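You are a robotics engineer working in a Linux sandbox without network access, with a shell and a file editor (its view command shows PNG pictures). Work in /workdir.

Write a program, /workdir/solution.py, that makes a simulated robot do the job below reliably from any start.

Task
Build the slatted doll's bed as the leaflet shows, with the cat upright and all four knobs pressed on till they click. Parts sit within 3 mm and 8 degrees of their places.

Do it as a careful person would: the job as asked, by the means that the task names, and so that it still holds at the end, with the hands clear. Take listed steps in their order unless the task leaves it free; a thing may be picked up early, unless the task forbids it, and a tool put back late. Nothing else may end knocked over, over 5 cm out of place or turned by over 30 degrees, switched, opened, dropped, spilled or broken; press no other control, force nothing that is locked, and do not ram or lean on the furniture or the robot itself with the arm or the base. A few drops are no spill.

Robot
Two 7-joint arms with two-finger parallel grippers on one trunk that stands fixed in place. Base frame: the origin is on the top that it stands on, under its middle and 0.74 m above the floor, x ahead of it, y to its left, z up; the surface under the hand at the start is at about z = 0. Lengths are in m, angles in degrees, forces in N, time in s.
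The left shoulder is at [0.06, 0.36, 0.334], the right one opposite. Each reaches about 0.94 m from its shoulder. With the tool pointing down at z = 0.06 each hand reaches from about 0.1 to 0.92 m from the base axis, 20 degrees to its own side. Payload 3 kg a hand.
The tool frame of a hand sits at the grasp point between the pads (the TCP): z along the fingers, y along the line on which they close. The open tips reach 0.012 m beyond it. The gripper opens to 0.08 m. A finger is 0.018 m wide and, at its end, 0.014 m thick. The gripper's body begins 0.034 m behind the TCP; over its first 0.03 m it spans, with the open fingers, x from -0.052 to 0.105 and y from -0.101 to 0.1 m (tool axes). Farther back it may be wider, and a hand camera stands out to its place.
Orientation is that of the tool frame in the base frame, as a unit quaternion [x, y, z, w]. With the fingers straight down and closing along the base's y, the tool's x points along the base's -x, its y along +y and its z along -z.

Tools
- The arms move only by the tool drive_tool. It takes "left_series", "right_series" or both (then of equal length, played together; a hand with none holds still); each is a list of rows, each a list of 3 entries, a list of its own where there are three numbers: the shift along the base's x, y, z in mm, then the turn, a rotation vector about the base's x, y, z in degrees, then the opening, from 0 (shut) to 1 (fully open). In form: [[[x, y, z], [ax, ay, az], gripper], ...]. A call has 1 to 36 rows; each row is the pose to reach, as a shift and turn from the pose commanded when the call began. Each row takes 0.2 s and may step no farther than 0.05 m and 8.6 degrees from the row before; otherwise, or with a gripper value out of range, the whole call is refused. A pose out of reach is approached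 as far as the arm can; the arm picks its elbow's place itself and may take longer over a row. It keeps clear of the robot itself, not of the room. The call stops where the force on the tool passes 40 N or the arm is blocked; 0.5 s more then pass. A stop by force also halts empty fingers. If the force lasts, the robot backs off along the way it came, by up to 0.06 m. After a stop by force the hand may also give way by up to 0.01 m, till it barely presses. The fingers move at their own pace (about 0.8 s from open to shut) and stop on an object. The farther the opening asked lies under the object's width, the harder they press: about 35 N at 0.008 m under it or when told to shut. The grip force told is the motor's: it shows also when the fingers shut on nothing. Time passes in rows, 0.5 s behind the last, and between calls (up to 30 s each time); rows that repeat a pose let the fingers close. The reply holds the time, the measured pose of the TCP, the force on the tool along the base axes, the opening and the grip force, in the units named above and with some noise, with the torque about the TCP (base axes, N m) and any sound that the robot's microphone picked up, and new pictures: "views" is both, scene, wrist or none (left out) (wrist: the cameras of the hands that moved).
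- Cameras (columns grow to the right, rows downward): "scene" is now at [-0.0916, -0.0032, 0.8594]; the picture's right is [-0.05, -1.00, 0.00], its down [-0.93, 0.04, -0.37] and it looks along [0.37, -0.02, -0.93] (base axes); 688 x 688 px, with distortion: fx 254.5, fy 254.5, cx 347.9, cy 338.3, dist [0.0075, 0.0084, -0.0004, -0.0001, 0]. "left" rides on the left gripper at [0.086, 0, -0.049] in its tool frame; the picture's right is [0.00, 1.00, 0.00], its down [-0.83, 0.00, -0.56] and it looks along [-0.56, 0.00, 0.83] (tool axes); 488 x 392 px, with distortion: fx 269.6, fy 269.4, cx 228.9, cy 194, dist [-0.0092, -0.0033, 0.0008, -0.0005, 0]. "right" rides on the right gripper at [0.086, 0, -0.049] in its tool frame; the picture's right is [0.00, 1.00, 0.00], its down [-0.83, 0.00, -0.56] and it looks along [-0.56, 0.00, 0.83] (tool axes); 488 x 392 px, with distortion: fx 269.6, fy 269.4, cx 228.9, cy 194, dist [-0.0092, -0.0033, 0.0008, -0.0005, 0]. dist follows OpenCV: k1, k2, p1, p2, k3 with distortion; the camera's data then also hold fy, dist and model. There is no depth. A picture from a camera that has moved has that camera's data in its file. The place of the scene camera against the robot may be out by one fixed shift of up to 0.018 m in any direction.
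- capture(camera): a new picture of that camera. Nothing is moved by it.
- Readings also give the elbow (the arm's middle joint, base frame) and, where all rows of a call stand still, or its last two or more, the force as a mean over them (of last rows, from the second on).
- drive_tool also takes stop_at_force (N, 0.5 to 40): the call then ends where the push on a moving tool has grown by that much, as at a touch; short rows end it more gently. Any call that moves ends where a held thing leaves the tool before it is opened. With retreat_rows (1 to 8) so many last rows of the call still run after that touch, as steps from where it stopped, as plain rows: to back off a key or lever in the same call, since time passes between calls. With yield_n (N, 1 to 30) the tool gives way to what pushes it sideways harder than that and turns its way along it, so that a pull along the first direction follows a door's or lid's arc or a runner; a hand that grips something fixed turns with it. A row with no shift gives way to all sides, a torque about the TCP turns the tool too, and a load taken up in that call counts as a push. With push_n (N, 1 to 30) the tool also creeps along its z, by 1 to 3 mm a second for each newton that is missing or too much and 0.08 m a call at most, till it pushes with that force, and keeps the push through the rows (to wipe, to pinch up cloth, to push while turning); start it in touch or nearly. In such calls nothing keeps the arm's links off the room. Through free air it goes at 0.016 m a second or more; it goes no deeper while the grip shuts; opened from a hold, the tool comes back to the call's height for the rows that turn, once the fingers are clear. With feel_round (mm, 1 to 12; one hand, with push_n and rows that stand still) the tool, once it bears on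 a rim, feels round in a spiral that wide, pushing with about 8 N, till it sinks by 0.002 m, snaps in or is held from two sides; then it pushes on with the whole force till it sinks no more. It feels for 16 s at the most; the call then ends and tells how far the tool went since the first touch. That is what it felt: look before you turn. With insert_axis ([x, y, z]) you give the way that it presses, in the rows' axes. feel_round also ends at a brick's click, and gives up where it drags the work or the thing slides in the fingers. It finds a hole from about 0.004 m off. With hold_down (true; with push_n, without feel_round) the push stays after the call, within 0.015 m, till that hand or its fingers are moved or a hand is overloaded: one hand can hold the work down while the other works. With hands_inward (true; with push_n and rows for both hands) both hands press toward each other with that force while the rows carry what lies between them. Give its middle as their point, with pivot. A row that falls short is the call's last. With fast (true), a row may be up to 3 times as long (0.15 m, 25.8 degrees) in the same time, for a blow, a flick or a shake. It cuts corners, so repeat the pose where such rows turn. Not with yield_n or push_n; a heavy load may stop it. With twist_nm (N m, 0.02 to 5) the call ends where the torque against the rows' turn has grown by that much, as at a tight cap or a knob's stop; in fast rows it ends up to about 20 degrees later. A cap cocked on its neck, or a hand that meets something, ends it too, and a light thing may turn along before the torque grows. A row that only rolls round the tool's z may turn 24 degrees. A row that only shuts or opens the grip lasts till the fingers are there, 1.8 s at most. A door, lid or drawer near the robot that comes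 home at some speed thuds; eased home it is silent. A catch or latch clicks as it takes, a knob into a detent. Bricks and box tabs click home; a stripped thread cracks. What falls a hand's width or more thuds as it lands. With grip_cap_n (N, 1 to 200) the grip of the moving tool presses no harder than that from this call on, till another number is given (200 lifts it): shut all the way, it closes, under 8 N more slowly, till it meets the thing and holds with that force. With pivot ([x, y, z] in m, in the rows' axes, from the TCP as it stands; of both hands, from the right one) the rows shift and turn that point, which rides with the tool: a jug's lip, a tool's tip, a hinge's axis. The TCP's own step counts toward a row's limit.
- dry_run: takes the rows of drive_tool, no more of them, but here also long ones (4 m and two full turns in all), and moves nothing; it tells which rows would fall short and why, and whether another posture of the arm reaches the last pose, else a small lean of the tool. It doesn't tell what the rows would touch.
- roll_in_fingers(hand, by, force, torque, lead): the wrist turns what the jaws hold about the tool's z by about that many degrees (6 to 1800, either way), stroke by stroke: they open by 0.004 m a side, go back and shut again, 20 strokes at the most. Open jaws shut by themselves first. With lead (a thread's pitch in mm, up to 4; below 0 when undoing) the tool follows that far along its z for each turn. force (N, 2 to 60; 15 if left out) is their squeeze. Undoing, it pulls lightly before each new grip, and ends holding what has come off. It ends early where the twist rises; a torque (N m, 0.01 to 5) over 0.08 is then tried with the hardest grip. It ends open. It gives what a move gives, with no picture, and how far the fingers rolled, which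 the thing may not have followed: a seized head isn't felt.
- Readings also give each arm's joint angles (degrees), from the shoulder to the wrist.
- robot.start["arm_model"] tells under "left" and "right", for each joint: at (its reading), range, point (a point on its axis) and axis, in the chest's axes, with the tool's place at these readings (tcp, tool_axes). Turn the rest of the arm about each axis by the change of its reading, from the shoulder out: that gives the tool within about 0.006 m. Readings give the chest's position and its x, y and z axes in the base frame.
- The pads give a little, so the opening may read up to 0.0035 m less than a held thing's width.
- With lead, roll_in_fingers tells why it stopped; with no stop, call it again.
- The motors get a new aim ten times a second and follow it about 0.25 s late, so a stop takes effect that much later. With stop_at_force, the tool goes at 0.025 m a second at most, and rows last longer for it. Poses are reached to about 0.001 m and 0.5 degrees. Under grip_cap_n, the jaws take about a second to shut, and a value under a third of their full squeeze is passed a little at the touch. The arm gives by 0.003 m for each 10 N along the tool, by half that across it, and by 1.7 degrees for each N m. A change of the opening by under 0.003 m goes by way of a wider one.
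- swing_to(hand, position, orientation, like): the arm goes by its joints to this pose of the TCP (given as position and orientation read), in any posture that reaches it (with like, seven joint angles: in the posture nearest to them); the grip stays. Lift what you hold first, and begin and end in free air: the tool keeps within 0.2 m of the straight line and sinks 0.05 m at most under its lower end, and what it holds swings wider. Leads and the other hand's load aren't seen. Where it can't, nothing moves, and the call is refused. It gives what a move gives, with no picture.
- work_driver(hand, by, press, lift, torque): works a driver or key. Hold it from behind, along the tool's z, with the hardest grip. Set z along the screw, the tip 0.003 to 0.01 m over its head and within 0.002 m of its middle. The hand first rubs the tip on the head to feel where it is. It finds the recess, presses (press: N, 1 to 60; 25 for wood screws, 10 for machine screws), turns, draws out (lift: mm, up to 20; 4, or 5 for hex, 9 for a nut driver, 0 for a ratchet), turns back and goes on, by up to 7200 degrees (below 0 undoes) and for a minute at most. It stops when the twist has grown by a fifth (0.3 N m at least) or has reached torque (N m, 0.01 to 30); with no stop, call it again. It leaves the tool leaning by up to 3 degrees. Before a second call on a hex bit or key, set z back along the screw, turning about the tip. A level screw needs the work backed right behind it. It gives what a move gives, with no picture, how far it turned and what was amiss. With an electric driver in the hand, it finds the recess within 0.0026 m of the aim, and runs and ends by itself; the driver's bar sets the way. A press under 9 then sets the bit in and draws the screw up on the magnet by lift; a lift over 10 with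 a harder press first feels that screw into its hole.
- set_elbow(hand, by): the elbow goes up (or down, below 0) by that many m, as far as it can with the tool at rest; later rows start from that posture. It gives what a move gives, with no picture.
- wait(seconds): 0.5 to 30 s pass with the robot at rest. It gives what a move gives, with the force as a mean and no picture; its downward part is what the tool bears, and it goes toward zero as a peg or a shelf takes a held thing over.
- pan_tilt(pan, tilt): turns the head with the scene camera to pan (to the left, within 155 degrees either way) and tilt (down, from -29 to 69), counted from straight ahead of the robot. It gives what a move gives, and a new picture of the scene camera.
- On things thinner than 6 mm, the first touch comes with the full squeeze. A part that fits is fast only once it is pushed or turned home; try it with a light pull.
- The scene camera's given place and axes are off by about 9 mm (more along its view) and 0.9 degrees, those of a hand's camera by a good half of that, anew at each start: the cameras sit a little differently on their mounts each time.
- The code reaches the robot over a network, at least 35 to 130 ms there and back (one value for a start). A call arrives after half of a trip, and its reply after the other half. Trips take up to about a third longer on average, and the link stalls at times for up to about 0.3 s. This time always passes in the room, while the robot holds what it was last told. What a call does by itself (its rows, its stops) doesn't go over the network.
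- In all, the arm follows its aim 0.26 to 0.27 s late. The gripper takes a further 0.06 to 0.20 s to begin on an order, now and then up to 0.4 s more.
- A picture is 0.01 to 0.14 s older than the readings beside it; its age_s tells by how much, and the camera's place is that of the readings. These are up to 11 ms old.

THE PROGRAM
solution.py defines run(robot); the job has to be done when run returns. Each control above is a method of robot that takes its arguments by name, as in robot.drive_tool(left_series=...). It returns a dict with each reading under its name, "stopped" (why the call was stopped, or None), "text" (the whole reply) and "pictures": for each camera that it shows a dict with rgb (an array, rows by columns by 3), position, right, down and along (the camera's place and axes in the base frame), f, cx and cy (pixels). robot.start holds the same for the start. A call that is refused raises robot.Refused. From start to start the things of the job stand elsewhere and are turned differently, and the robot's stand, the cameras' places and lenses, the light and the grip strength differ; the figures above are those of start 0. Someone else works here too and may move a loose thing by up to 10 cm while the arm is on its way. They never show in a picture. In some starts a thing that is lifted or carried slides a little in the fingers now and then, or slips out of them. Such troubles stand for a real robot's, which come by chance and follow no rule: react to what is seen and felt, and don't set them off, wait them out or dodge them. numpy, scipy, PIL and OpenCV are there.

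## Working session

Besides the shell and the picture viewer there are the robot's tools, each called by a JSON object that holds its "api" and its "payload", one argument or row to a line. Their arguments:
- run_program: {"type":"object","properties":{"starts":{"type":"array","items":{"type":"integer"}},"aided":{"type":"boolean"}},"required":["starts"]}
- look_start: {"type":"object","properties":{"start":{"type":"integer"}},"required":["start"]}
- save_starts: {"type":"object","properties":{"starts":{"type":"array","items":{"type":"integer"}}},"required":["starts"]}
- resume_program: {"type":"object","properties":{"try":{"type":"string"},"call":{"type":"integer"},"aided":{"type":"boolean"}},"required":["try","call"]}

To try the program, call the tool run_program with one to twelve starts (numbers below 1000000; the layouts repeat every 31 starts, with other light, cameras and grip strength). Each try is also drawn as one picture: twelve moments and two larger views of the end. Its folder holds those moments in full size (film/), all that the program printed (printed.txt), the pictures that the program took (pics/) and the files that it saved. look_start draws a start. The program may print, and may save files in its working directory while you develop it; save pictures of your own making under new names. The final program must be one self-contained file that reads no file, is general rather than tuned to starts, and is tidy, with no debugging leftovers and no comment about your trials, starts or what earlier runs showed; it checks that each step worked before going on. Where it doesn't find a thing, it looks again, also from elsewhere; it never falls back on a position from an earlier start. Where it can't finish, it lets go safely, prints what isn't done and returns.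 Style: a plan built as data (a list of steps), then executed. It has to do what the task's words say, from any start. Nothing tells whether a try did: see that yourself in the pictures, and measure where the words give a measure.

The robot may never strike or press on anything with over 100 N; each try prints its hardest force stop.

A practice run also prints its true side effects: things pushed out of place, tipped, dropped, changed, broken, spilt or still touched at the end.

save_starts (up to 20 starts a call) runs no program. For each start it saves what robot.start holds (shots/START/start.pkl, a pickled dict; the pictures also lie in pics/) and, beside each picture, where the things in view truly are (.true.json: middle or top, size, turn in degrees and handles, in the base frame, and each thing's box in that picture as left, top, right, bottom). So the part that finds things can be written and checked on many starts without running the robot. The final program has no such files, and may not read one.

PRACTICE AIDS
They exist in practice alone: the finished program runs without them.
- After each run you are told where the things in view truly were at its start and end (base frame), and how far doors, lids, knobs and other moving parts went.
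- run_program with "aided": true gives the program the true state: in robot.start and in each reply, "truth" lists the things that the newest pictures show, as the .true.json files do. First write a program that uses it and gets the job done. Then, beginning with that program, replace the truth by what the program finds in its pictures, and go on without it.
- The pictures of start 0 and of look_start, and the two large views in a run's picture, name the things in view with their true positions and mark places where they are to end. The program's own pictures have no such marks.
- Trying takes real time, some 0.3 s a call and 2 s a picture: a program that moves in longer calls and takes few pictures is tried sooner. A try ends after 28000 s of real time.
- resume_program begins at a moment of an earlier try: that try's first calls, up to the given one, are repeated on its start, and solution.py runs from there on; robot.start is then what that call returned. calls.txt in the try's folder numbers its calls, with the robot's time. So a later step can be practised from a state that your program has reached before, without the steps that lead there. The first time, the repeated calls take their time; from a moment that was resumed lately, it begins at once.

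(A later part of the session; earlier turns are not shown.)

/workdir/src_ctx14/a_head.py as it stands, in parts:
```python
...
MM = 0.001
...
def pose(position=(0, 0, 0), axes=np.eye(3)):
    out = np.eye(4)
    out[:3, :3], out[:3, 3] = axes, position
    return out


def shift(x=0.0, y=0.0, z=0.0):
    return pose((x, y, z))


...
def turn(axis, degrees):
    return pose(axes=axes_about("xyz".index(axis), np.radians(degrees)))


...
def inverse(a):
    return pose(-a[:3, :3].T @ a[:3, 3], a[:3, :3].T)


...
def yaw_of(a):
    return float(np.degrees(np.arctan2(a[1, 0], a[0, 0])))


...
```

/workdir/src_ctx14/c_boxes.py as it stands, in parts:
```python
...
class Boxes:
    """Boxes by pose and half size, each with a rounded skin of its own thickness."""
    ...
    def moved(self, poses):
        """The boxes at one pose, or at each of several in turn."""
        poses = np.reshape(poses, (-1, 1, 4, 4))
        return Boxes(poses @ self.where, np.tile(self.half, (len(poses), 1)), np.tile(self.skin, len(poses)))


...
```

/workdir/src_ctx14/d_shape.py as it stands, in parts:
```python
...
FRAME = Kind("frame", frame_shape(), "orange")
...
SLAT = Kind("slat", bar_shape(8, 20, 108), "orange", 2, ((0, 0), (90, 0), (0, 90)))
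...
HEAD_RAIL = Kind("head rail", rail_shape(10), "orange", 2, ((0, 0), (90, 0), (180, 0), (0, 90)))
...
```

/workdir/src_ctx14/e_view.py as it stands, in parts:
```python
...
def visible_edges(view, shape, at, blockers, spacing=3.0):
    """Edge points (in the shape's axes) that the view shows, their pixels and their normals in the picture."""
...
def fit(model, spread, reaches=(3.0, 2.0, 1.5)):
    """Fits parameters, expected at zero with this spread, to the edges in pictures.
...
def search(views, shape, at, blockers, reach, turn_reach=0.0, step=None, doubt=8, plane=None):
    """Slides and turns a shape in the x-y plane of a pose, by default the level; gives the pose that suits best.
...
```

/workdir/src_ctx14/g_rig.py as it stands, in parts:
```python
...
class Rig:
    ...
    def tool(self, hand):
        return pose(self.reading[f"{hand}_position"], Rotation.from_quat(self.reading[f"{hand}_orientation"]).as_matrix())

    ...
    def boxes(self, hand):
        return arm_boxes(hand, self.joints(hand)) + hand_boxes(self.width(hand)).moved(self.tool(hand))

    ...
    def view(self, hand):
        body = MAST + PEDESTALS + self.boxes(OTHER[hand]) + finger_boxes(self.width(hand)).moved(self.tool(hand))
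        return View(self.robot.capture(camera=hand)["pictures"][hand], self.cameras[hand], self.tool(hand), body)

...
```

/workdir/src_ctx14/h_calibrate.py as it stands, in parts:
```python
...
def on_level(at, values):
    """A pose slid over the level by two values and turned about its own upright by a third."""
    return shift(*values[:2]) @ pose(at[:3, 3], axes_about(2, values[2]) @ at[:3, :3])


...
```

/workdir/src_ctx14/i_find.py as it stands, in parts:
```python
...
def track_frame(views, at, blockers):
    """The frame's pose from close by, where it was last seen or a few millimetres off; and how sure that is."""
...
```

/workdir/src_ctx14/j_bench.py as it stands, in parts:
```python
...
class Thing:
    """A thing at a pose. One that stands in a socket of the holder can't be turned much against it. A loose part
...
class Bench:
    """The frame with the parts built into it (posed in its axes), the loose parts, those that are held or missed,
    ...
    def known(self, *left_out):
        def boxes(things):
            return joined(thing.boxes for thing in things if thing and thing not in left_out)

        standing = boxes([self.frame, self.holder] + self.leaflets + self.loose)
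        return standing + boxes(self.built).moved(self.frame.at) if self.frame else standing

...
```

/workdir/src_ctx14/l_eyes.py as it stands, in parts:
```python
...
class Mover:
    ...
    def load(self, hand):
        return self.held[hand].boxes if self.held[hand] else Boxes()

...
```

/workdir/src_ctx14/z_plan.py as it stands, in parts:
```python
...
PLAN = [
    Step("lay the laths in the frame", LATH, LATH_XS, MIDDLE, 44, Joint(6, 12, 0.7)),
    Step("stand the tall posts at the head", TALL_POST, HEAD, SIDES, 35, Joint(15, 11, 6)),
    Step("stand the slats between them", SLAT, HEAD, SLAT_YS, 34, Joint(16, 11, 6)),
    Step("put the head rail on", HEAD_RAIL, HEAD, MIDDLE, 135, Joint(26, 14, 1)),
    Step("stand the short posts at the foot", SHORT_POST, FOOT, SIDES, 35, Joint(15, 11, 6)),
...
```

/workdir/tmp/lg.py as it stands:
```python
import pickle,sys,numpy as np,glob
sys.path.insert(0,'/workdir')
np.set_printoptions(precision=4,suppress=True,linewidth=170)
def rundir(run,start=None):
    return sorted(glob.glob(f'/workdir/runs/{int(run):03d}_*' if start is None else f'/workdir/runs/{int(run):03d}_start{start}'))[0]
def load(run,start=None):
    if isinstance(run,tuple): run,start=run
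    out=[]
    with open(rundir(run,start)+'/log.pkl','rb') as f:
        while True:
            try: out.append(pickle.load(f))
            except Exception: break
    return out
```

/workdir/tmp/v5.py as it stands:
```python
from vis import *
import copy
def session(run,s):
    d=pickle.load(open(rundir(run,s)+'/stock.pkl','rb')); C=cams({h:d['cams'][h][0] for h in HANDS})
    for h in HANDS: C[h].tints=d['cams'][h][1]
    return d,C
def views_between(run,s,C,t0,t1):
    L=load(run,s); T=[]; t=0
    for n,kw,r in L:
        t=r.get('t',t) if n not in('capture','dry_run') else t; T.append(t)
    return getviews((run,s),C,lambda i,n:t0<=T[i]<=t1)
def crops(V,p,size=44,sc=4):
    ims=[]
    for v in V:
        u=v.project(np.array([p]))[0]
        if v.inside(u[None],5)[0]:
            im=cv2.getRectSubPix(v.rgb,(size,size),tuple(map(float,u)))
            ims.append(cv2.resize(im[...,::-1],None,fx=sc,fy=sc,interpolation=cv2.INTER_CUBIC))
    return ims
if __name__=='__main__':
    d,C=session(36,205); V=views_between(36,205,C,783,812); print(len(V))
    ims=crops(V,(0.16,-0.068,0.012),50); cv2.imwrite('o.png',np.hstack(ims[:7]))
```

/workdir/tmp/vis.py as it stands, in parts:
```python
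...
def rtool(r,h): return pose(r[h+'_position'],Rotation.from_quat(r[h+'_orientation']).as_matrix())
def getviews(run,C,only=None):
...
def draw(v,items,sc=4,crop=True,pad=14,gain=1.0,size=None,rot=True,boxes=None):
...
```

```bash
cd /workdir; sed -n '/^tall post/,$p' runs/039_start18605/log.txt | cut -c1-420 | head -48; echo ...; grep -A12 "1877.9" runs/039_start18605/log.txt | cut -c1-400
```

```text
tall post [-117.   72.] r 437 c0.1 seen 0.79 p0.91 s1.0 [-0.  -0.6] seen 0.68 p0.67 s1.0 [0.2 0.4] w-0.6  Fz 0.0 | frame 0.98 [ 0.1 -0.2] 0.05 > [ 0.  -0.3  2.7] 
 CHECK frame 0.99 | 0.69 [-0.1  0.4 -0.1] 0.2
tall post [-117.  -72.] r 481 c0.9 seen 0.60 p0.88 s0.7 [0.5 0.2] seen 0.73 p0.62 s1.0 [-0.1 -0.2] w-0.3  Fz 0.7 | frame 1.00 [-0.2  0.1] 0.03 > [-0.3  0.4  0.5] 
 CHECK frame 0.99 | 0.66 [-0.1  0.5 -0.1] 0.2 | 0.71 [-0.  -0.1 -0.2] 0.2
slat [-117.   14.] r 514 c0.0 seen 0.70 p0.82 s0.9 [ 0.4 -2.7] seen 0.72 p0.80 s0.9 [2.2 1.9] w-0.5  Fz 0.3 | frame 0.92 [-0.4  0.2] 0.02 > [ 0.2 -0.  -0. ] 
 CHECK frame 0.97 | 0.69 [ 0.1 -0.3 -1.5] 1.5
slat [-117.   40.] r 549 c0.0 seen 0.79 p0.70 s0.9 [ 0.2 -1.9] seen 0.69 p0.94 s0.9 [-1.6  1.5] w-0.6  Fz -0.5 | frame 0.95 [-0.2  0.4] 0.01 > [-0.3 -0.1  0.1] 
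 CHECK frame 0.97 | 0.71 [ 0.1 -0.5 -1.7] 1.7 | 0.73 [ 0.1 -0.2 -1.7] 1.7
slat [-117.  -14.] r 585 c0.1 seen 0.73 p0.63 s0.9 [ 0.1 -2.1] seen 0.73 p0.79 s0.9 [2.  1.3] w-0.6  Fz 0.7 | frame 0.92 [-0.1  0.2] 0.07 > [ 0.4 -0.   0.2] 
 CHECK frame 0.96 | 0.71 [ 0.1 -0.3 -1.2] 1.2 | 0.63 [-0.   0.3 -1.6] 1.7 | 0.67 [ 0.1  0.2 -1.4] 1.5
slat [-117.  -40.] r 623 c0.1 seen 0.70 p0.66 s0.9 [ 0.1 -0.8] seen 0.57 p0.94 s0.9 [4.7 1.2] w-0.5  Fz -0.2 | frame 0.93 [ 0.  -0.3] 0.08 > [-0.4  0.1  0.1] 
 CHECK frame 0.95 | 0.72 [ 0.1 -0.3 -1.5] 1.6 | 0.69 [ 0.1 -0.5 -1.8] 1.8 | 0.70 [ 0.1  0.1 -1.7] 1.7 | 0.65 [ 0.1 -0.4 -1.5] 1.5
head rail [-117.    0.] l 658 c1.3 seen 0.83 p0.87 s1.0 [ 0.5 -0.1] seen 0.57 p0.20 s1.0 [-0.7  0.3] w-0.6  Fz -0.2 | frame 0.80 [ 0.  -5.6] 1.06 > [ 0.8 -0.4 26.1] feel 17 [-2.  -0.9 26.1] feel 17 [ 3.3 -3.2 26.1]  | frame 0.69 [ 0.4 -0.2] 0.07 > [ 0.4 -0.5 25.8] feel 17 [-1.1  0.1 26.2] feel 17 [ 2.7 -1.7 26. ] 
 ! Trouble('a head rail would not go in') 766.9 [0.259 0.066 0.192]

head rail rest l 767 c0.4 down [-0.   0.1 -0.2]
head rail [-117.    0.] l 800 c1.3 seen 0.80 p0.88 s1.0 [ 0.1 -0.2] seen 0.80 p0.41 s1.0 [-0.1  0.3] w-0.8  Fz -0.3 | frame 0.48 [-0.5  0.3] 0.13 | frame 0.83 [-0.6  1.9] 0.88 > [ 0.7 -0.5 29.8] feel 17 [-1.3 -0.7 30.3] feel 17 [ 3.2 -3.1 30.2]  | frame 0.85 [-0.4 -0.1] 0.05 > [ 0.6 -0.8 29.8] feel 17 [-1.9  0.2 30.3] feel 17 [ 3.1 -0.3 30.3] 
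 ! Trouble('a head rail would not go in') 902.6 [0.255 0.07  0.192]

head rail rest l 903 c0.0 down [-0.  -0.4  4.1]
head rail [-117.    0.] l 936 c1.3 seen 0.75 p0.88 s1.0 [ 0.2 -0.1] seen 0.58 p0.20 s0.9 [-0.1  0.4] w-0.9  Fz -0.7 | frame 0.77 [ 0.2 -0.1] 0.05 > [ 0.8 -0.7 25.9] feel 17 [-2.  -0.4 26. ] feel 17 [ 2.3 -2.7 26.5]  | frame 0.79 [-0.1  0.1] 0.01 > [ 0.7 -0.4 25.8] feel 17 [-1.3 -0.3 26.2] feel 17 [ 4.3 -2.3 26.3] 
 ! Trouble('a head rail would not go in') 1033.4 [0.255 0.067 0.189]

head rail rest l 1033 c5.4 down [-0.2  0.2 -5. ]
head rail [-117.    0.] l 1069 c1.3 seen 0.80 p0.88 s1.0 [ 0.4 -0.3] seen 0.58 p0.20 s0.9 [-0.3  0.5] w-0.6  Fz -0.9 | frame 0.89 [-0.2  0. ] 0.01 > [ 1.3 -0.3 26.1] feel 17 [-0.8 -0.5 26.1] feel 17 [ 4.2 -3.6 26.4]  | frame 0.76 [ 0.3 -0.9] 0.04 > [ 0.7  0.1 25.9] feel 17 [-2.5  0.1 26.1] feel 17 [ 1.9 -2.  26.3] 
 ! Trouble('a head rail would not go in') 1167.1 [0.253 0.066 0.189]

head rail rest l 1167 c5.4 down [ 0.2  0.7 -4.8]
head rail [-117.    0.] l 1202 c1.2 seen 0.77 p0.88 s1.0 [ 0.4 -0.5] seen 0.58 p0.20 s0.9 [-0.5  1. ] w-0.8  Fz 0.7 | frame 0.76 [-0.7 -0. ] 0.02 > [ 0.4 -0.7 25.9] feel 17 [-2.1 -0.5 26.1] feel 17 [ 3.1 -3.2 26.2]  | frame 0.80 [0.3 0.2] 0.05 > [ 0.9 -0.  26. ] feel 17 [-2.1 -0.  26.1] feel 17 [ 2.8 -2.2 26.3] 
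 ! Trouble('a head rail would not go in') 1299.1 [0.254 0.066 0.19 ]

head rail rest l 1299 c0.4 down [ 0.2 -0.3 -0. ]
head rail [-117.    0.] l 1333 c1.3 seen 0.80 p0.88 s1.0 [ 0.8 -0.2] seen 0.58 p0.20 s0.9 [-0.3  0.4] w-0.6  Fz -0.2 | frame 0.85 [ 0.2 -0.2] 0.01 > [ 0.4 -0.6 25.9] feel 17 [-1.5 -0.5 26.2] feel 17 [ 2.8 -2.6 26. ]  | frame 0.82 [ 0.2 -0.7] 0.45 > [ 0.8 -0.2 26. ] feel 17 [-1.6 -0.6 26.1] feel 17 [ 2.7 -2.1 26.2] 
 ! Trouble('a head rail would not go in') 1430.4 [0.255 0.065 0.19 ]

head rail rest l 1430 c0.4 down [ 0.7 -0.   0. ]
head rail [-117.    0.] l 1464 c1.3 seen 0.77 p0.88 s1.0 [ 0.4 -0.4] seen 0.58 p0.20 s0.9 [-0.5  0.7] w-0.8  Fz -0.3 | frame 0.80 [0.6 0.7] 0.06 > [ 0.5 -0.5 26.2] feel 17 [-1.3  0.1 26.5] feel 17 [ 3.5 -2.4 26.8]  | frame 0.81 [-0.7 -0.2] 0.05 > [ 0.5 -0.2 26.3] feel 17 [-2.  -0.2 26.5] feel 17 [ 3.3  0.5 26.8] 
 ! Trouble('a head rail would not go in') 1562.1 [0.253 0.07  0.19 ]

head rail rest l 1562 c5.4 down [ 0.4 -0.1 -2.9]
head rail [-117.    0.] l 1596 c1.3 seen 0.80 p0.88 s1.0 [ 0.4 -0.5] seen 0.58 p0.20 s0.9 [-0.4  0.9] w-0.4  Fz -0.7 | frame 0.85 [ 0. -0.] 0.12 > [ 0.3 -0.3 26.1] feel 17 [-2.  -0.5 26.4] feel 17 [ 3.4 -0.4 26.3]  | frame 0.79 [0.1 0.4] 0.02 > [ 0.6 -0.2 26.1] feel 17 [-2.   0.7 26.2] feel 17 [ 2.6 -1.5 26.3] 
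 ! Trouble('a head rail would not go in') 1694.0 [0.255 0.067 0.191]

head rail rest l 1694 c0.4 down [ 0.6 -0.2  0. ]
head rail [-117.    0.] l 1729 c1.3 seen 0.77 p0.88 s1.0 [ 0.1 -0.4] seen 0.58 p0.20 s0.9 [-0.   0.8] w-0.6  Fz -1.0 | frame 0.80 [0.3 0. ] 0.05 > [ 0.7  0.1 26. ] feel 17 [-0.7  0.3 26. ] feel 17 [ 3.3 -1.5 26.3]  | frame 0.79 [-0.3  0. ] 0.06 > [ 0.7 -0.2 26. ] feel 17 [-1.8 -0.6 26.1] feel 17 [ 2.2 -3.1 26.3] 
 ! Trouble('a head rail would not go in') 1825.2 [0.252 0.067 0.19 ]

head rail rest l 1825 c0.4 down [ 1.1 -0.  -0. ]
...
 ! Dropped('left') 1877.9 [ 0.387 -0.202  0.139]
  fallen head rail [0.83] (array([ 0.426, -0.292,  0.008]), array([0., 0., 1.]))

head rail [-117.    0.] l 1900 c1.3 seen 0.79 p0.88 s1.0 [ 0.6 -0.2] seen 0.60 p0.20 s1.0 [-0.3  0.4] w-0.6  Fz -0.9 | frame 0.79 [0.1 0.8] 0.02 > [0.4 0.1 0.1] 
 CHECK frame 0.87 | 0.57 [0.3 0.3 0.4] 0.6
short post [117. -72.] l 1934 c0.8 seen 0.59 p0.89 s1.0 [0.4 0.2] seen 0.68 p0.92 s1.0 [-0.4 -0.8] w-0.3  Fz -0.7 | frame 0.99 [0.2 0.1] 0.07 > [ 0.1  0.3 13.7] feel 4 [ 0.3  0.1 -0. ] 
 CHECK frame 0.95 | 0.56 [0.  0.3 0.6] 0.7
short post [117.  72.] r 1970 c7.8 seen 0.68 p0.82 s1.0 [-0.7  1.1] seen 0.72 p0.89 s1.0 [ 0.2 -0.6] w-0.4  Fz 0.4 | frame 0.97 [ 0.1 -0.3] 0.0 > [ 0.1 -0.1 -0. ] 
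 CHECK frame 0.97 | 0.54 [0.  0.6 0.4] 0.4 | 0.60 [0.1 0.3 0.3] 0.3
panel [117.   0.] r 2022 c4.4 seen 0.72 p0.84 s0.8 [1.  1.2] seen 0.73 p0.80 s0.8 [-1.8 -0. ] w-0.6  Fz -0.9 | frame 0.90 [ 0.2 -0.1] 0.01 > [-0.4 -0.1 13.8] feel 8 [-3.8  0.5 -0.4] 
 CHECK frame 0.76 | 0.38 [-0.2 -0.4 -3.5] 3.7
 CHECK frame 0.90 | 0.49 [ 0.2  0.1 -2.1] 2.4
 CHECK frame 0.85 | 0.43 [-0.1 -0.3 -1.3] 1.6 | 0.47 [-0.3 -0.1 -1.2] 2.5 ALL painted 0.36 ears 0.71
```

```bash
cd /workdir; grep "^ball knob" runs/039_start18625/log.txt | sed -n 2p | cut -c300-; sed -n '/^tall post/,/Bumped/p' runs/039_start18625/log.txt | cut -c1-250; cat tmp/tt.py tmp/v8.py tmp/v7.py; cd tmp; python tt.py 39 18625 425 447
```

```text
 [ 0.8 -2. ] w-2.5  press 8 [398.7 106.  174.5]
tall post [-117.  -72.] r 314 c0.1 seen 0.78 p0.92 s1.0 [-0.2 -0.2] seen 0.59 p0.79 s0.7 [-0.7  0.2] w-1.0  Fz -0.2 | frame 0.90 [ 0.1 -0.4] 0.13 > [ 0.4 -0.3 13.5] feel 19 [ 1.3  0.  -0.6] 
 CHECK frame 0.89 | 0.56 [-0.1  0.9 -0.8] 0.8
tall post [-117.   72.] r 372 c0.9 seen 0.76 p0.92 s1.0 [-0.2 -0.5] seen 0.58 p0.75 s1.0 [-0.6  0.7] w-0.5  Fz 0.2 | frame 0.91 [ 0.  -0.7] 0.05 > [ 0.6  0.  14.9] feel 5 [-1.6 -0.3 -0.1] 
 CHECK frame 0.88 | 0.64 [ 0.1  0.3 -0.4] 0.5 | 0.51 [ 0.1 -0.1  0.1] 0.2
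slat [-117.   40.] r 407 c1.1 seen 0.62 p0.93 s0.9 [-0.7  0.5] seen 0.57 p0.94 s0.9 [-1.2 -0.3] w-0.9  Fz 0.1 | frame 0.91 [-0.  -0.4] 0.09
 ! Bumped('the right hand ran into something') 438.1 [ 0.399 -0.003  0.158]
# timeline by time: tt.py run start t0 t1
from lg import *
L=load(int(sys.argv[1]),int(sys.argv[2])); a,b=map(float,sys.argv[3:5]); t=0
for i,(name,kw,r) in enumerate(L):
    t=r.get('t',t) if name not in('capture','dry_run') else t
    if a<=t<=b:
        h=kw.get('hand') or kw.get('camera') or ('left' if 'left_series' in kw else 'right')
        if 'refused' in r: print(i,'  REF',np.round(kw.get('position',0),3),np.round(kw.get('like',0)).astype(int))
        elif name=='dry_run': print(i,'  dry',r['text'][:6],r['text'][29:120]) if 'every row' not in r['text'] else 0
        elif name=='capture': print(i,'  pic')
        else: print(i,name[:2],h[0],r['t'],np.round(r[h+'_position'],3),np.round(r[h+'_joint angles']).astype(int),(r['stopped'] or '')[28:70])
from v5 import *
run,s,t0,t1=map(int,sys.argv[1:5])
d,C=session(run,s); V=views_between(run,s,C,t0,t1); ims=[v.rgb[...,::-1] for v in V][:9]; print(len(V))
while len(ims)%3: ims.append(0*ims[0])
cv2.imwrite('o.png',np.vstack([np.hstack(ims[k:k+3]) for k in range(0,len(ims),3)]))
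from v5 import *
run,s,t0,t1=map(int,sys.argv[1:5]); p=tuple(map(float,sys.argv[5].split(','))); size=int(sys.argv[6]) if len(sys.argv)>6 else 130
d,C=session(run,s); V=views_between(run,s,C,t0,t1); ims=crops(V,p,size,260/size); print(len(V),len(ims))
step=max(1,-(-len(ims)//15)); ims=[cv2.resize(i,(260,260)) for i in ims[::step]]
while len(ims)%5: ims.append(0*ims[0])
cv2.imwrite('o.png',np.vstack([np.hstack(ims[k:k+5]) for k in range(0,len(ims),5)]))
216 dr r 425.6 [0.252 0.318 0.087] [53 51 23 82 -5 55 70] 
217 dr r 428.2 [0.252 0.318 0.102] [53 49 24 83 -5 56 70] 
218 dr r 429.8 [0.251 0.318 0.145] [52 46 24 83 -4 60 70] 
219   pic
220 sw r 431.0 [0.252 0.318 0.205] [57 40 19 81  2 66 68] 
221 sw r 434.2 [ 0.397 -0.005  0.292] [ 81  -1 -31 124 -10  69 -34] 
222 sw r 435.7 [ 0.397 -0.005  0.232] [ 65   4 -16 128 -10  60 -34] 
223 sw r 436.9 [ 0.397 -0.005  0.172] [ 47  10   3 130 -13  53 -31] 
224   pic
225 sw r 438.1 [ 0.399 -0.003  0.158] [ 46  12   3 130 -13  51 -30] rce on the tool passed its limit at 40 N (
226 sw r 440.9 [ 0.416 -0.003  0.319] [  56  -12   -8  138  -24   44 -116] 
227 sw r 441.9 [ 0.416 -0.003  0.259] [  55   -6   -8  141  -27   35 -111] 
228   pic
229 sw r 445.3 [ 0.439 -0.02   0.247] [ 48  15  -7 109   2  84   0] ld thing left the tool; the commanded pose
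230 dr r 446.5 [ 0.438 -0.02   0.247] [ 48  15  -7 109   2  84   0] 
```

```bash
cd /workdir/tmp; cat > u1.py <<'E'
from v5 import *
L=load(39,18625)
for i in (216,218,223,225,226): 
    r=L[i][2]; print(i,r['right_grip_width'],r['right_ft_force'],r['right_ft_torque'],np.round(rtool(r,'right')[:3,:3],2).tolist(),r['stopped'])
print(L[225][1])
for i,(n,kw,r) in enumerate(L):
    if 'text' in r:
        for l in r['text'].splitlines():
            if l.startswith('heard'): print(i,r['t'],l)
ims=[L[i][2]['pictures']['right']['rgb'][...,::-1] for i in (219,224,228)]
cv2.imwrite('o.png',np.hstack(ims))
E
python u1.py
```

```text
216 0.0071 [0.1, 0.8, 0.4] [-0.01, -0.02, -0.03] [[-0.96, -0.05, -0.26], [-0.05, 1.0, -0.01], [0.26, 0.0, -0.97]] None
218 0.0072 [1.0, -0.9, -0.5] [-0.02, -0.03, -0.02] [[-0.96, -0.05, -0.26], [-0.05, 1.0, -0.01], [0.26, 0.0, -0.97]] None
223 0.0072 [0.5, 0.9, 0.1] [-0.04, 0.0, -0.01] [[-0.01, -1.0, -0.0], [-0.96, 0.01, -0.26], [0.26, -0.0, -0.97]] None
225 0.007 [-1.0, 0.3, 1.9] [0.02, 0.07, -0.02] [[-0.02, -1.0, -0.0], [-0.97, 0.02, -0.26], [0.26, -0.0, -0.97]] stopped (right hand): the force on the tool passed its limit at 40 N (the readings are from after the stop); the commanded pose is now the measured one
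226 0.007 [-0.2, -0.5, 0.0] [-0.01, -0.04, -0.02] [[0.94, -0.0, 0.33], [-0.0, -1.0, -0.0], [0.33, -0.0, -0.94]] None
{'hand': 'right', 'position': [0.396645076120481, -0.0059962678085369835, 0.13869987148385668], 'orientation': [-0.6963038300290771, 0.7056846027611834, -0.0920338374647817, -0.09327373946687857], 'like': [46.7, 9.7, 2.6, 130.1, -12.8, 52.8, -31.1]}
229 445.3 heard: thud
680 1299.9 heard: thud
726 1393.8 heard: snap
750 1435.7 heard: snap
773 1476.4 heard: snap
796 1517.6 heard: snap
```

View /workdir/tmp/o.png

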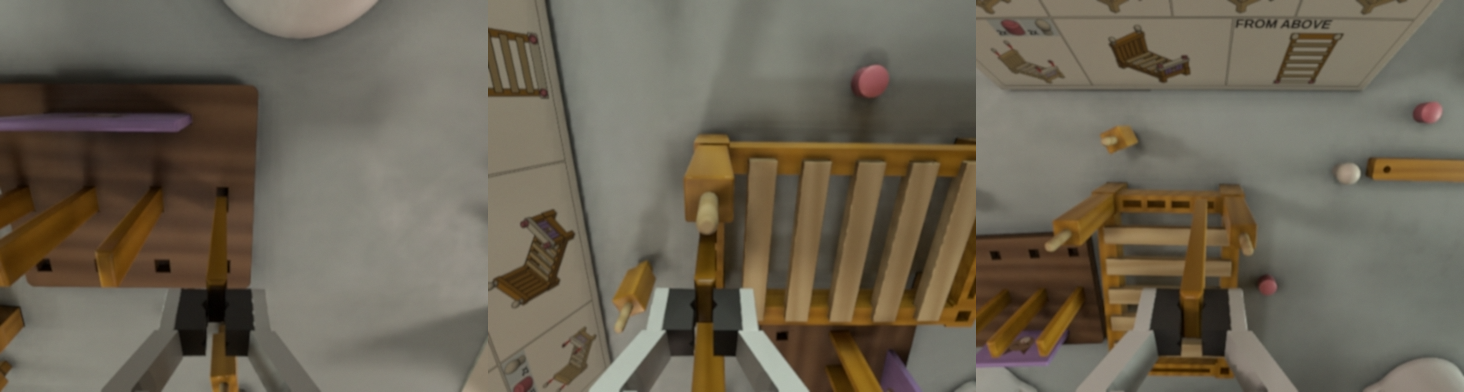

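```bash
cd /workdir/tmp; cat > u2.py <<'E'
from v5 import *
run,s=39,18625
d,C=session(run,s); L=load(run,s)
V=getviews((run,s),C,lambda i,n:i in(219,224,228))
sl=min((a for n,a in d['loose'] if n=='slat'),key=lambda a:np.linalg.norm(a[:2,3]-[.251,.317]))
held=inverse(rtool(L[216][2],'right'))@sl
print(held.round(3))
ims=[]
for v in V:
    im=draw(v,[(SLAT.shape,v.tool@held)],sc=3,crop=False)
    ims.append(im[150*3:,150*3:310*3])
cv2.imwrite('o.png',np.hstack(ims))
E
python u2.py
```

```text
[[ 0.003 -0.966  0.26  -0.021]
 [-1.    -0.002  0.001 -0.   ]
 [-0.    -0.26  -0.966  0.078]
 [ 0.     0.     0.     1.   ]]
```

View /workdir/tmp/o.png

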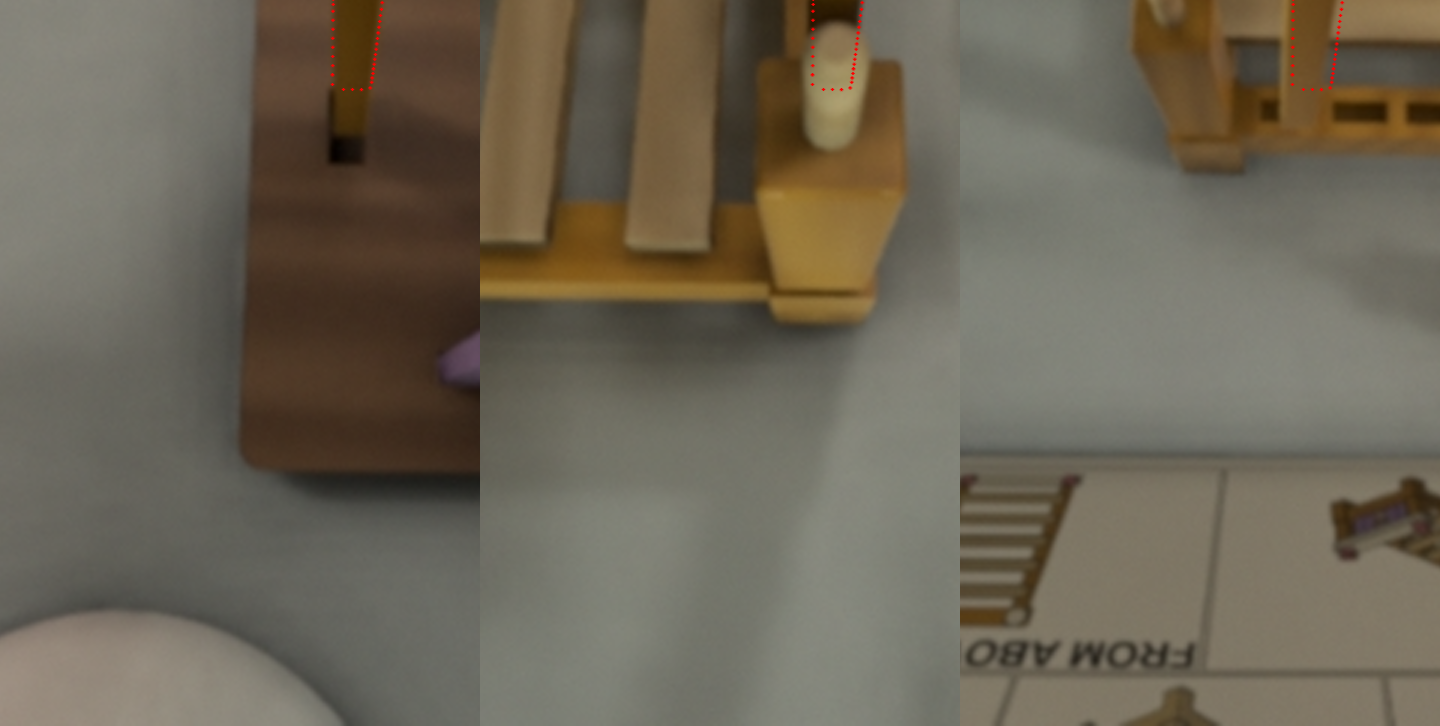

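```bash
cd /workdir/tmp; cat > u3.py <<'E'
from v5 import *
import re,glob,collections
run,s=39,18625
d,C=session(run,s); L=load(run,s)
V=getviews((run,s),C,lambda i,n:i in(219,224,228))
sl=min((a for n,a in d['loose'] if n=='slat'),key=lambda a:np.linalg.norm(a[:2,3]-[.251,.317]))
held=inverse(rtool(L[216][2],'right'))@sl
for v in V:
    print([round(search([v],SLAT.shape,v.tool@held@shift(z=-k*MM),Boxes(),0.001,step=0.0005)[1],2) for k in range(0,30,2)])
out=collections.defaultdict(list)
for f in glob.glob('/workdir/runs/03[4-9]_*/log.txt'):
    for l in open(f):
        m=re.match(r'(slat|tall post|short post|panel|lath|head rail|foot rail|ball knob|flat knob) \[.*> \[([^\]]*)\]',l)
        if m:
            z=[float(x.split()[-1]) for x in re.findall(r'(?:>|feel \d+) \[([^\]]*)\]',l)]
            out[m[1]].append(z[-1])
for k,z in out.items(): print(k,len(z),sorted(x for x in z if x>1.2))
E
python u3.py; cat > u4.py <<'E'
from v5 import *
L=load(39,18605)
for i,(n,kw,r) in enumerate(L):
    if n=='drive_tool' and kw.get('stop_at_force')==4 and 650<r['t']<1935:
        p=L[i-1][2]; T=rtool(p,'left'); print(i,r['t'],(T[:3,3]*1e3).round(1),round(yaw_of(T),2),T[:3,2].round(2),'->',(np.array(r['left_position'])*1e3).round(1),r['left_ft_force'],r['left_ft_torque'])
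k=0
for i,(n,kw,r) in enumerate(L):
    if kw.get('feel_round') and (k:=k+1) in (1,3,4,5,40,41,42,43): print(r['t'],r['stopped'],[l for l in r['text'].splitlines() if 'fe' in l and ':' not in l[:5]][-1:])
E
python u4.py
```

```text
[0.43, 0.49, 0.49, 0.45, 0.47, 0.45, 0.43, 0.42, 0.45, 0.48, 0.44, 0.48, 0.51, 0.51, 0.56]
[0.22, 0.21, 0.23, 0.21, 0.24, 0.22, 0.23, 0.21, 0.2, 0.18, 0.23, 0.19, 0.24, 0.23, 0.23]
[0.36, 0.32, 0.38, 0.33, 0.34, 0.29, 0.31, 0.29, 0.29, 0.33, 0.37, 0.35, 0.4, 0.34, 0.37]
lath 243 [1.3, 1.3, 1.4, 1.5, 1.6, 1.7, 1.9, 1.9, 1.9, 2.2, 3.3, 3.5, 3.8, 3.9, 7.2]
tall post 95 [2.7, 4.3]
slat 186 [1.4, 1.7, 1.8, 1.9, 2.7, 5.1, 10.9, 12.9, 13.1]
head rail 56 [2.2, 2.9, 5.4, 5.5, 5.8, 5.9, 26.0, 26.2, 26.3, 26.3, 26.3, 26.3, 26.3, 26.8, 30.3]
short post 90 [1.6, 2.1, 2.5, 3.3, 4.8, 8.9, 10.9, 15.1]
panel 36 [9.3]
foot rail 36 [2.0, 2.7, 2.8, 3.5, 4.2]
ball knob 73 [1.7, 3.0, 3.0, 10.1]
flat knob 69 []
334 652.1 [193.1 861.5 462.7] -169.45 [ 0.08  0.07 -0.99] -> [193.2 861.5 462.7] [0.9, 0.7, 0.1] [0.01, -0.03, 0.01]
358 692.1 [255.5  68.1 185.5] -3.95 [-0.26  0.01 -0.97] -> [256.1  67.4 177.5] [-0.5, -0.5, -0.1] [-0.02, 0.03, 0.04]
364 731.2 [255.8  67.3 185.5] -3.7 [-0.26  0.02 -0.97] -> [256.   67.1 177.2] [1.3, -0.2, 0.5] [0.0, -0.05, 0.01]
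402 828.3 [252.5  69.3 183.9] 176.91 [-0.01  0.   -1.  ] -> [252.9  69.2 179.4] [-0.9, 0.6, 0.7] [0.0, 0.09, -0.01]
408 866.9 [251.4  69.4 183.5] 177.13 [-0.01 -0.   -1.  ] -> [252.4  68.9 179.4] [-0.6, 0.4, -0.5] [0.01, -0.01, 0.06]
443 958.5 [252.8  69.5 184.4] -2.64 [-0.26  0.01 -0.97] -> [252.8  68.8 176. ] [-1.6, -0.2, 0.3] [-0.02, -0.05, -0.01]
449 997.7 [252.1  69.9 184.5] -3.01 [-0.26  0.01 -0.97] -> [252.6  69.3 175.9] [-0.4, 0.8, 0.0] [0.01, -0.05, 0.0]
484 1091.8 [252.3  69.7 184.1] -3.01 [-0.26  0.01 -0.97] -> [253.2  69.4 176.2] [-0.2, -0.3, 0.4] [0.01, 0.03, 0.02]
490 1131.2 [252.2  68.6 184.3] -2.91 [-0.26  0.01 -0.97] -> [252.8  68.9 176. ] [0.4, 0.7, 0.1] [0.0, -0.07, -0.02]
525 1224.1 [251.4  68.6 185.5] -2.89 [-0.26  0.01 -0.97] -> [251.8  68.  177.1] [-0.1, -0.2, 0.0] [0.03, -0.01, -0.01]
531 1263.4 [252.5  68.7 185.4] -2.79 [-0.26  0.01 -0.97] -> [252.5  68.9 177.2] [0.0, 0.4, 0.4] [-0.03, -0.06, 0.02]
566 1355.4 [251.2  69.1 184.6] -2.53 [-0.26  0.01 -0.97] -> [251.5  68.1 176.1] [0.3, 0.4, 0.5] [-0.01, 0.0, -0.01]
572 1394.7 [253.   68.3 184. ] -2.98 [-0.26  0.02 -0.97] -> [253.1  67.8 176.2] [0.1, 0.2, 0.2] [-0.01, -0.06, -0.02]
607 1487.1 [252.8  69.1 184.2] -3.25 [-0.26  0.01 -0.97] -> [252.9  68.3 175.8] [-0.2, 0.6, 0.0] [0.0, 0.03, -0.01]
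613 1526.4 [251.6  68.8 183.6] -3.35 [-0.26  0.02 -0.97] -> [252.1  68.4 175.9] [-0.4, -0.7, 0.7] [-0.03, 0.0, -0.02]
648 1618.9 [252.2  68.7 185.2] -2.98 [-0.26  0.02 -0.97] -> [252.4  68.2 177. ] [0.4, -0.2, -0.4] [0.0, 0.04, 0.03]
654 1658.3 [252.7  68.6 185.3] -3.11 [-0.26  0.01 -0.97] -> [252.7  68.7 177. ] [0.4, -0.1, 1.0] [0.02, -0.02, -0.01]
689 1750.4 [251.8  69.4 185.1] -3.01 [-0.26  0.01 -0.97] -> [251.7  69.2 177.1] [0.2, -0.8, 0.8] [-0.01, -0.06, 0.0]
695 1789.7 [250.5  68.8 185.1] -3.01 [-0.26  0.01 -0.97] -> [251.2  68.9 177.1] [0.8, 0.3, 1.2] [0.04, 0.02, 0.02]
755 1928.0 [252.2  73.9 184.1] -2.64 [-0.26  0.01 -0.97] -> [252.2  74.  150.7] [-0.2, -0.9, 0.4] [0.03, 0.07, 0.01]
286.4 stopped in row 3 (left hand): it sank and bears again, or is held from two sides; the commanded pose is now the measured one []
709.1 None []
726.0 None []
748.4 None []
2054.9 stopped in row 3 (right hand): it sank and bears again, or is held from two sides; the commanded pose is now the measured one []
```

```bash
cd /workdir/tmp; cat > u5.py <<'E'
from p6 import *
run,s=39,18605
d,C=session(run,s); L=load(run,s)
F=shift(.2445,-.043)@turn('z',-93)
B=Bench(); B.frame=Thing(FRAME,F)
B.built=[Thing(st.kind,seat) for st in PLAN[:3] for seat in st.seats]
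V=getviews((run,s),C,lambda i,n:i in range(318,410) or i in range(748,762))
good=[v for v in V if v.call<330][-1]
F,sc=track_frame([good],F,B.known(B.frame)); B.frame.at=F; print('start',F[:2,3],yaw_of(F),sc)
def fitted(views,start,reaches,bl):
    values,agreement=fit(lambda v:[(view,view.camera,FRAME.shape,on_level(start,v),bl) for view in views],[0.002,0.002,0.005],reaches)
    return on_level(start,values),agreement
ims=[]
for v in V:
    n=len(visible_edges(v,FRAME.shape,F,B.known(B.frame))[0])
    if n<60: continue
    holding=v.r[v.name+'_grip_width']<0.028 
    bl=B.known(B.frame)
    if holding: bl=bl+HEAD_RAIL.shape.boxes.moved(pose(v.tool[:3,3]-[0,0,.012],F[:3,:3]))
    out=[]
    for st in (F,F@shift(x=.0056)):
        a,sc=fitted([v],st,(4,2.5,1.5),bl); out.append((sc,a))
        a,sc=fitted([v],search([v],FRAME.shape,st,bl,0.009,4.0)[0],(3,2,1.5),bl); out.append((sc,a))
    print(v.call,v.r['t'],n,holding,' | '.join('%.2f %s %.2f'%(sc,((inverse(F)@a)[:2,3]*1e3).round(1),yaw_of(inverse(F)@a)) for sc,a in out))
    if v.call in range(350,358) or v.call in range(394,402): ims.append(draw(v,[(FRAME.shape,F,bl)],sc=2,crop=False))
cv2.imwrite('o.png',np.hstack(ims[:2]))
E
python u5.py
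```

```text
start [ 0.244 -0.043] -93.0 0.0
318 623.1 213 True 0.94 [0.1 0.9] 0.12 | 0.94 [0.1 0.9] 0.13 | 0.60 [5.7 0.9] 0.05 | 0.94 [0.1 0.9] 0.12
332 645.1 200 True 0.93 [0.4 0.9] 0.20 | 0.95 [0.5 1. ] 0.38 | 0.92 [3.5 1. ] 0.20 | 0.95 [3.2 1. ] 0.22
338 658.1 218 True 0.96 [0.1 1.2] 0.12 | 0.96 [0.1 1.2] 0.12 | 0.62 [5.7 1.2] 0.11 | 0.96 [0.1 1.2] 0.12
356 688.3 131 True 0.74 [-0.4  1. ] 0.03 | 0.68 [5.5 2.2] -1.13 | 0.80 [5.6 1. ] 0.04 | 0.58 [9.7 2.1] -1.14
362 727.6 135 True 0.77 [-0.2  1.3] 0.03 | 0.81 [4.5 1.4] 0.01 | 0.72 [5.6 1.3] 0.04 | 0.87 [4.7 1.3] 0.03
374 781.3 69 False 0.91 [0.4 1.1] 0.09 | 0.91 [0.8 0.8] 0.47 | 0.69 [5.7 1.1] 0.08 | 0.89 [0.9 0.7] 0.49
376 786.1 137 False 0.96 [0.5 1.3] 0.11 | 0.97 [0.5 1.3] 0.11 | 0.72 [7.2 1.4] 0.08 | 0.96 [0.7 1. ] 0.38
380 790.7 120 False 0.94 [0.6 1.2] 0.17 | 0.93 [0.7 0.9] 0.41 | 0.72 [7.2 1.2] 0.14 | 0.93 [0.6 1.2] 0.18
382 797.4 89 False 0.97 [0.5 1.4] 0.09 | 0.97 [0.5 1.5] 0.08 | 0.74 [7.2 1.4] 0.01 | 0.97 [0.6 1.1] 0.38
397 820.2 217 True 0.87 [0.2 1.2] 0.24 | 0.88 [0.2 1.2] 0.27 | 0.98 [5.6 1.3] 0.24 | 0.97 [2.2 1.2] 0.55
399 823.0 404 True 0.59 [0.8 1.2] 0.19 | 0.65 [-0.2  1.2] 0.20 | 0.52 [4.9 1.2] 0.19 | 0.65 [-0.2  1.2] 0.20
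406 864.1 211 True 0.85 [0.2 0.8] 0.08 | 0.90 [3.4 0.9] 0.08 | 0.81 [5.5 0.8] 0.08 | 0.97 [3.3 0.9] 0.09
753 1919.8 131 True 0.77 [-0.1  0.9] 0.04 | 0.72 [6.6 2.2] -1.13 | 0.87 [5.6 0.9] 0.04 | 0.76 [-0.1  1. ] 0.03
759 1933.6 183 False 0.86 [0.2 0.8] 0.07 | 0.84 [0.1 1. ] 0.32 | 0.50 [5.9 0.8] 0.06 | 0.87 [0.2 0.8] 0.08
```

View /workdir/tmp/o.png

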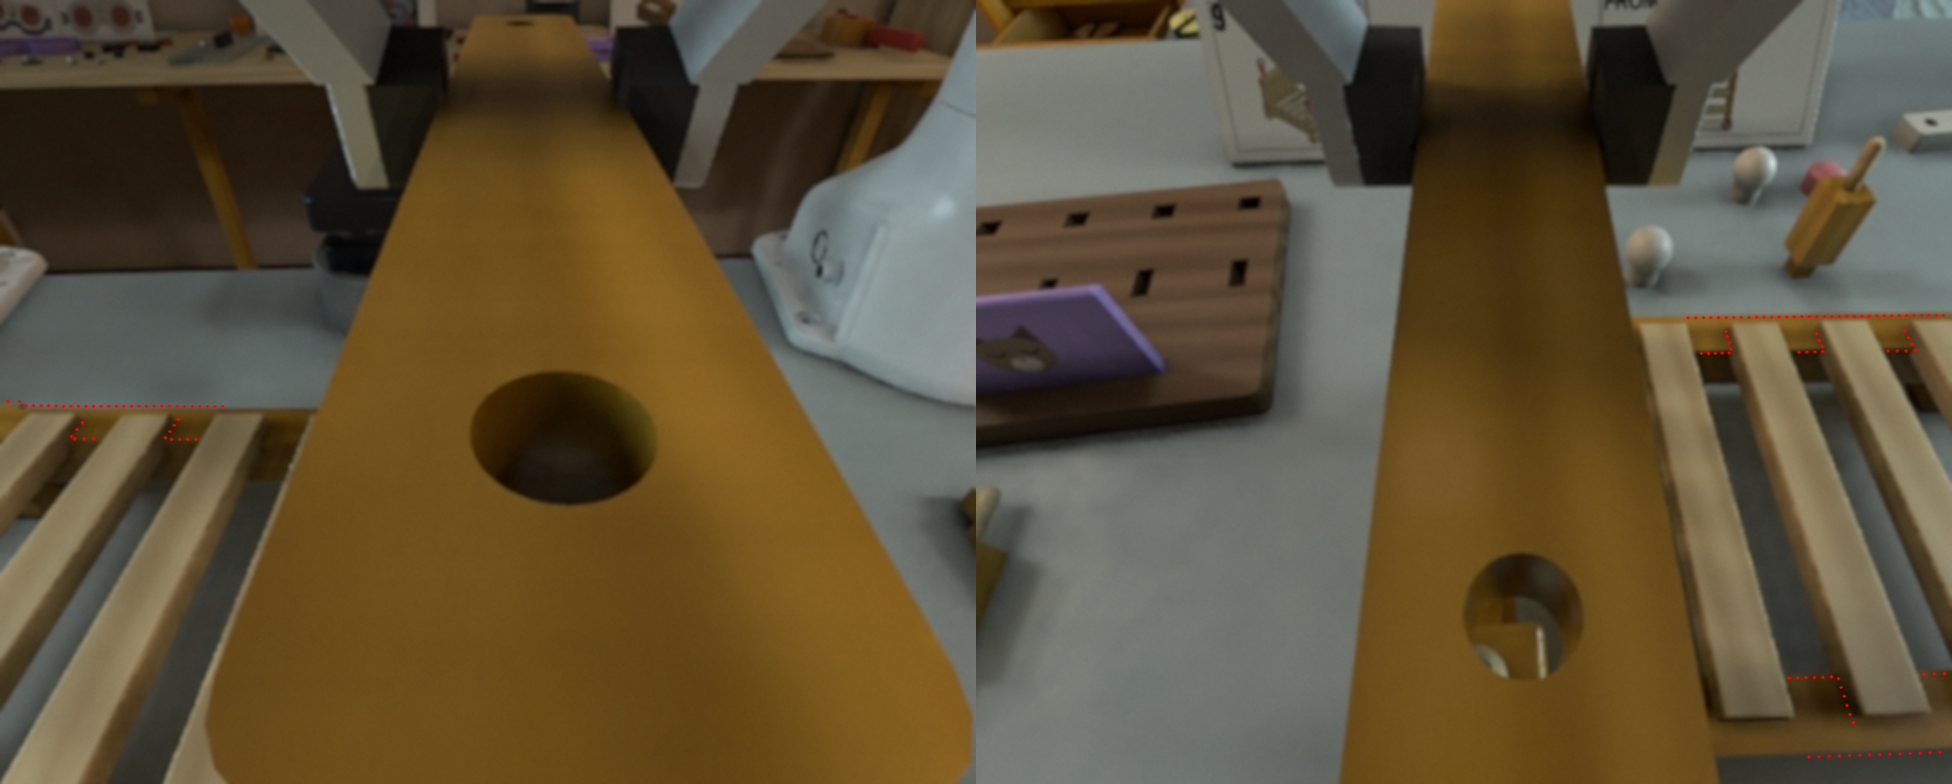

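```bash
cd /workdir; grep -n "def visible_edges" -B2 -A44 src/e_view.py; grep -n "^def search" -A32 src/e_view.py; grep -n "track_frame\|measure_frame" src/*.py | cut -c1-170
```

```text
104-
105-
106:def visible_edges(view, shape, at, blockers, spacing=3.0):
107-    """Edge points (in the shape's axes) that the view shows, their pixels and their normals in the picture."""
108-    eye = view.camera[:3, 3]
109-    own_eye = apply(inverse(at), eye)
110-    points, tangents = shape.edges(own_eye, view.lens["f"], spacing)
111-    world = apply(at, points)
112-    pixels = view.project(world)
113-    run = view.project(apply(at, points + 1e-4 * tangents)) - pixels
114-    keep = view.inside(pixels) & (np.abs(run).max(1) > 0)
115-    keep[keep] = ~hidden(points[keep], own_eye, shape.cores, -0.4 * MM)
116-    keep[keep] = ~hidden(world[keep], eye, view.body + blockers, 0.7 * MM)
117-    run = unit(run[keep])
118-    return points[keep], pixels[keep], np.stack([-run[:, 1], run[:, 0]], 1)
119-
120-
121-def contrast_across(view, pixels, normals, reach):
122-    """The change of colour at quarter pixels along each normal, up to reach to both sides."""
123-    steps = np.arange(-reach - 1.0, reach + 1.01, 0.25)
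124-    lines = pixels[:, None] + steps[None, :, None] * normals[:, None]
125-    along = normals[:, None, ::-1] * [1, -1]
126-    profile = sum(sample(view.light, lines + k * along, cv2.INTER_CUBIC) for k in (-1, 0, 1)) / 3
127-    profile /= np.sqrt(np.maximum(profile.mean(1, keepdims=True), 0) + 0.01)
128-    return steps[2:-2], np.linalg.norm(profile[:, 4:] - profile[:, :-4], axis=2)
129-
130-
131-def match_edges(view, pixels, normals, reach):
132-    """How far along its normal each point's edge is in the picture, and how much that is worth (0 to 1)."""
133-    steps, change = contrast_across(view, pixels, normals, reach)
134-    middle = change[:, 2:-2]
135-    peaks = (middle >= change[:, 1:-3]) & (middle >= change[:, 3:-1])
136-    merit = peaks * np.sqrt(middle) * np.exp(-0.7 * (steps[2:-2] / reach) ** 2)
137-    rows, best = np.arange(len(pixels)), merit.argmax(1) + 2
138-    before, top, after = change[rows, best - 2], change[rows, best], change[rows, best + 2]
139-    offset = steps[best] + np.clip(0.25 * (before - after) / np.minimum(before - 2 * top + after, -1e-6), -0.3, 0.3)
140-    return offset, np.clip((top - 0.015) / 0.06, 0, 1) * (merit.max(1) > 0)
141-
142-
143-def fit(model, spread, reaches=(3.0, 2.0, 1.5)):
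144-    """Fits parameters, expected at zero with this spread, to the edges in pictures.
145-
146-    model(values) lists (view, camera pose, shape, its pose, boxes in the way).
147-    Returns the values and the share of the edges that the pictures bear out.
148-    """
149-    spread = np.array(spread, float)
150-    values, agreement = np.zeros(len(spread)), 0.0
179:def search(views, shape, at, blockers, reach, turn_reach=0.0, step=None, doubt=8, plane=None):
180-    """Slides and turns a shape in the x-y plane of a pose, by default the level; gives the pose that suits best.
181-
182-    The score is a mean over the edge points in view and so many more (doubt) that count for nothing.
183-    """
184-    plane = shift(*apply(at, shape.middle)) if plane is None else plane
185-    pixel_sizes = [np.linalg.norm(view.nominal[:3, 3] - plane[:3, 3]) / view.lens["f"] for view in views]
186-    step = step or max(reach / 8, 0.6 * min(pixel_sizes))
187-    line = np.arange(-np.ceil(reach / step), np.ceil(reach / step) + 1) * step
188-    slides = np.stack(np.meshgrid(line, line), -1).reshape(-1, 2)
189-    lever = np.linalg.norm(apply(inverse(plane) @ at, shape.corners)[:, :2], axis=1).max()
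190-    count = int(np.ceil(np.radians(turn_reach) * lever / (1.5 * step)))
191-    angles = np.linspace(-turn_reach, turn_reach, 2 * count + 1)
192-    turned = [plane @ turn("z", angle) @ inverse(plane) @ at for angle in angles]
193-    total, counts = np.zeros((len(turned), len(slides))), np.full((len(turned), 1), doubt)
194-    for view, pixel in zip(views, pixel_sizes):
195-        field = None
196-        for k, candidate in enumerate(turned):
197-            points, pixels, normals = visible_edges(view, shape, candidate, blockers, max(2, shape.radius / pixel / 16))
198-            if not len(points):
199-                continue
200-            if field is None:
201-                field = cv2.GaussianBlur(view.edge_field, (0, 0), max(0.3, 0.5 * step / pixel))
202-            world = apply(candidate, points)
203-            slopes = np.stack([view.project(world + 1e-3 * e) - pixels for e in plane[:3, :2].T], 1) / 1e-3
204-            doubled = np.stack([normals[:, 0] ** 2 - normals[:, 1] ** 2, 2 * normals[:, 0] * normals[:, 1]], 1)
205-            total[k] += np.einsum("psk,pk->s", sample(field, pixels[:, None] + slides @ slopes), np.float32(doubled))
206-            counts[k] += len(points)
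207-    i, j = np.unravel_index((total / counts).argmax(), total.shape)
208-    return shift(*plane[:3, :2] @ slides[j]) @ turned[i], float(total[i, j] / counts[i, 0])
src/i_find.py:136:def track_frame(views, at, blockers):
src/l_eyes.py:119:        frame = max((track_frame(views[-6:], at, Boxes()) for at in (frame, frame @ turn("z", 180))),
src/n_build.py:215:    def measure_frame(self, hand, view):
src/n_build.py:218:        at, score = track_frame([view], bench.frame.at, bench.known(bench.frame) + self.load(hand).moved(view.tool))
src/n_build.py:226:        if not self.measure_frame(hand, view):
src/n_build.py:228:            if not (other and self.measure_frame(hand, other)):
src/n_build.py:387:                at, score = track_frame([view], bench.frame.at, bench.known(bench.frame))
```

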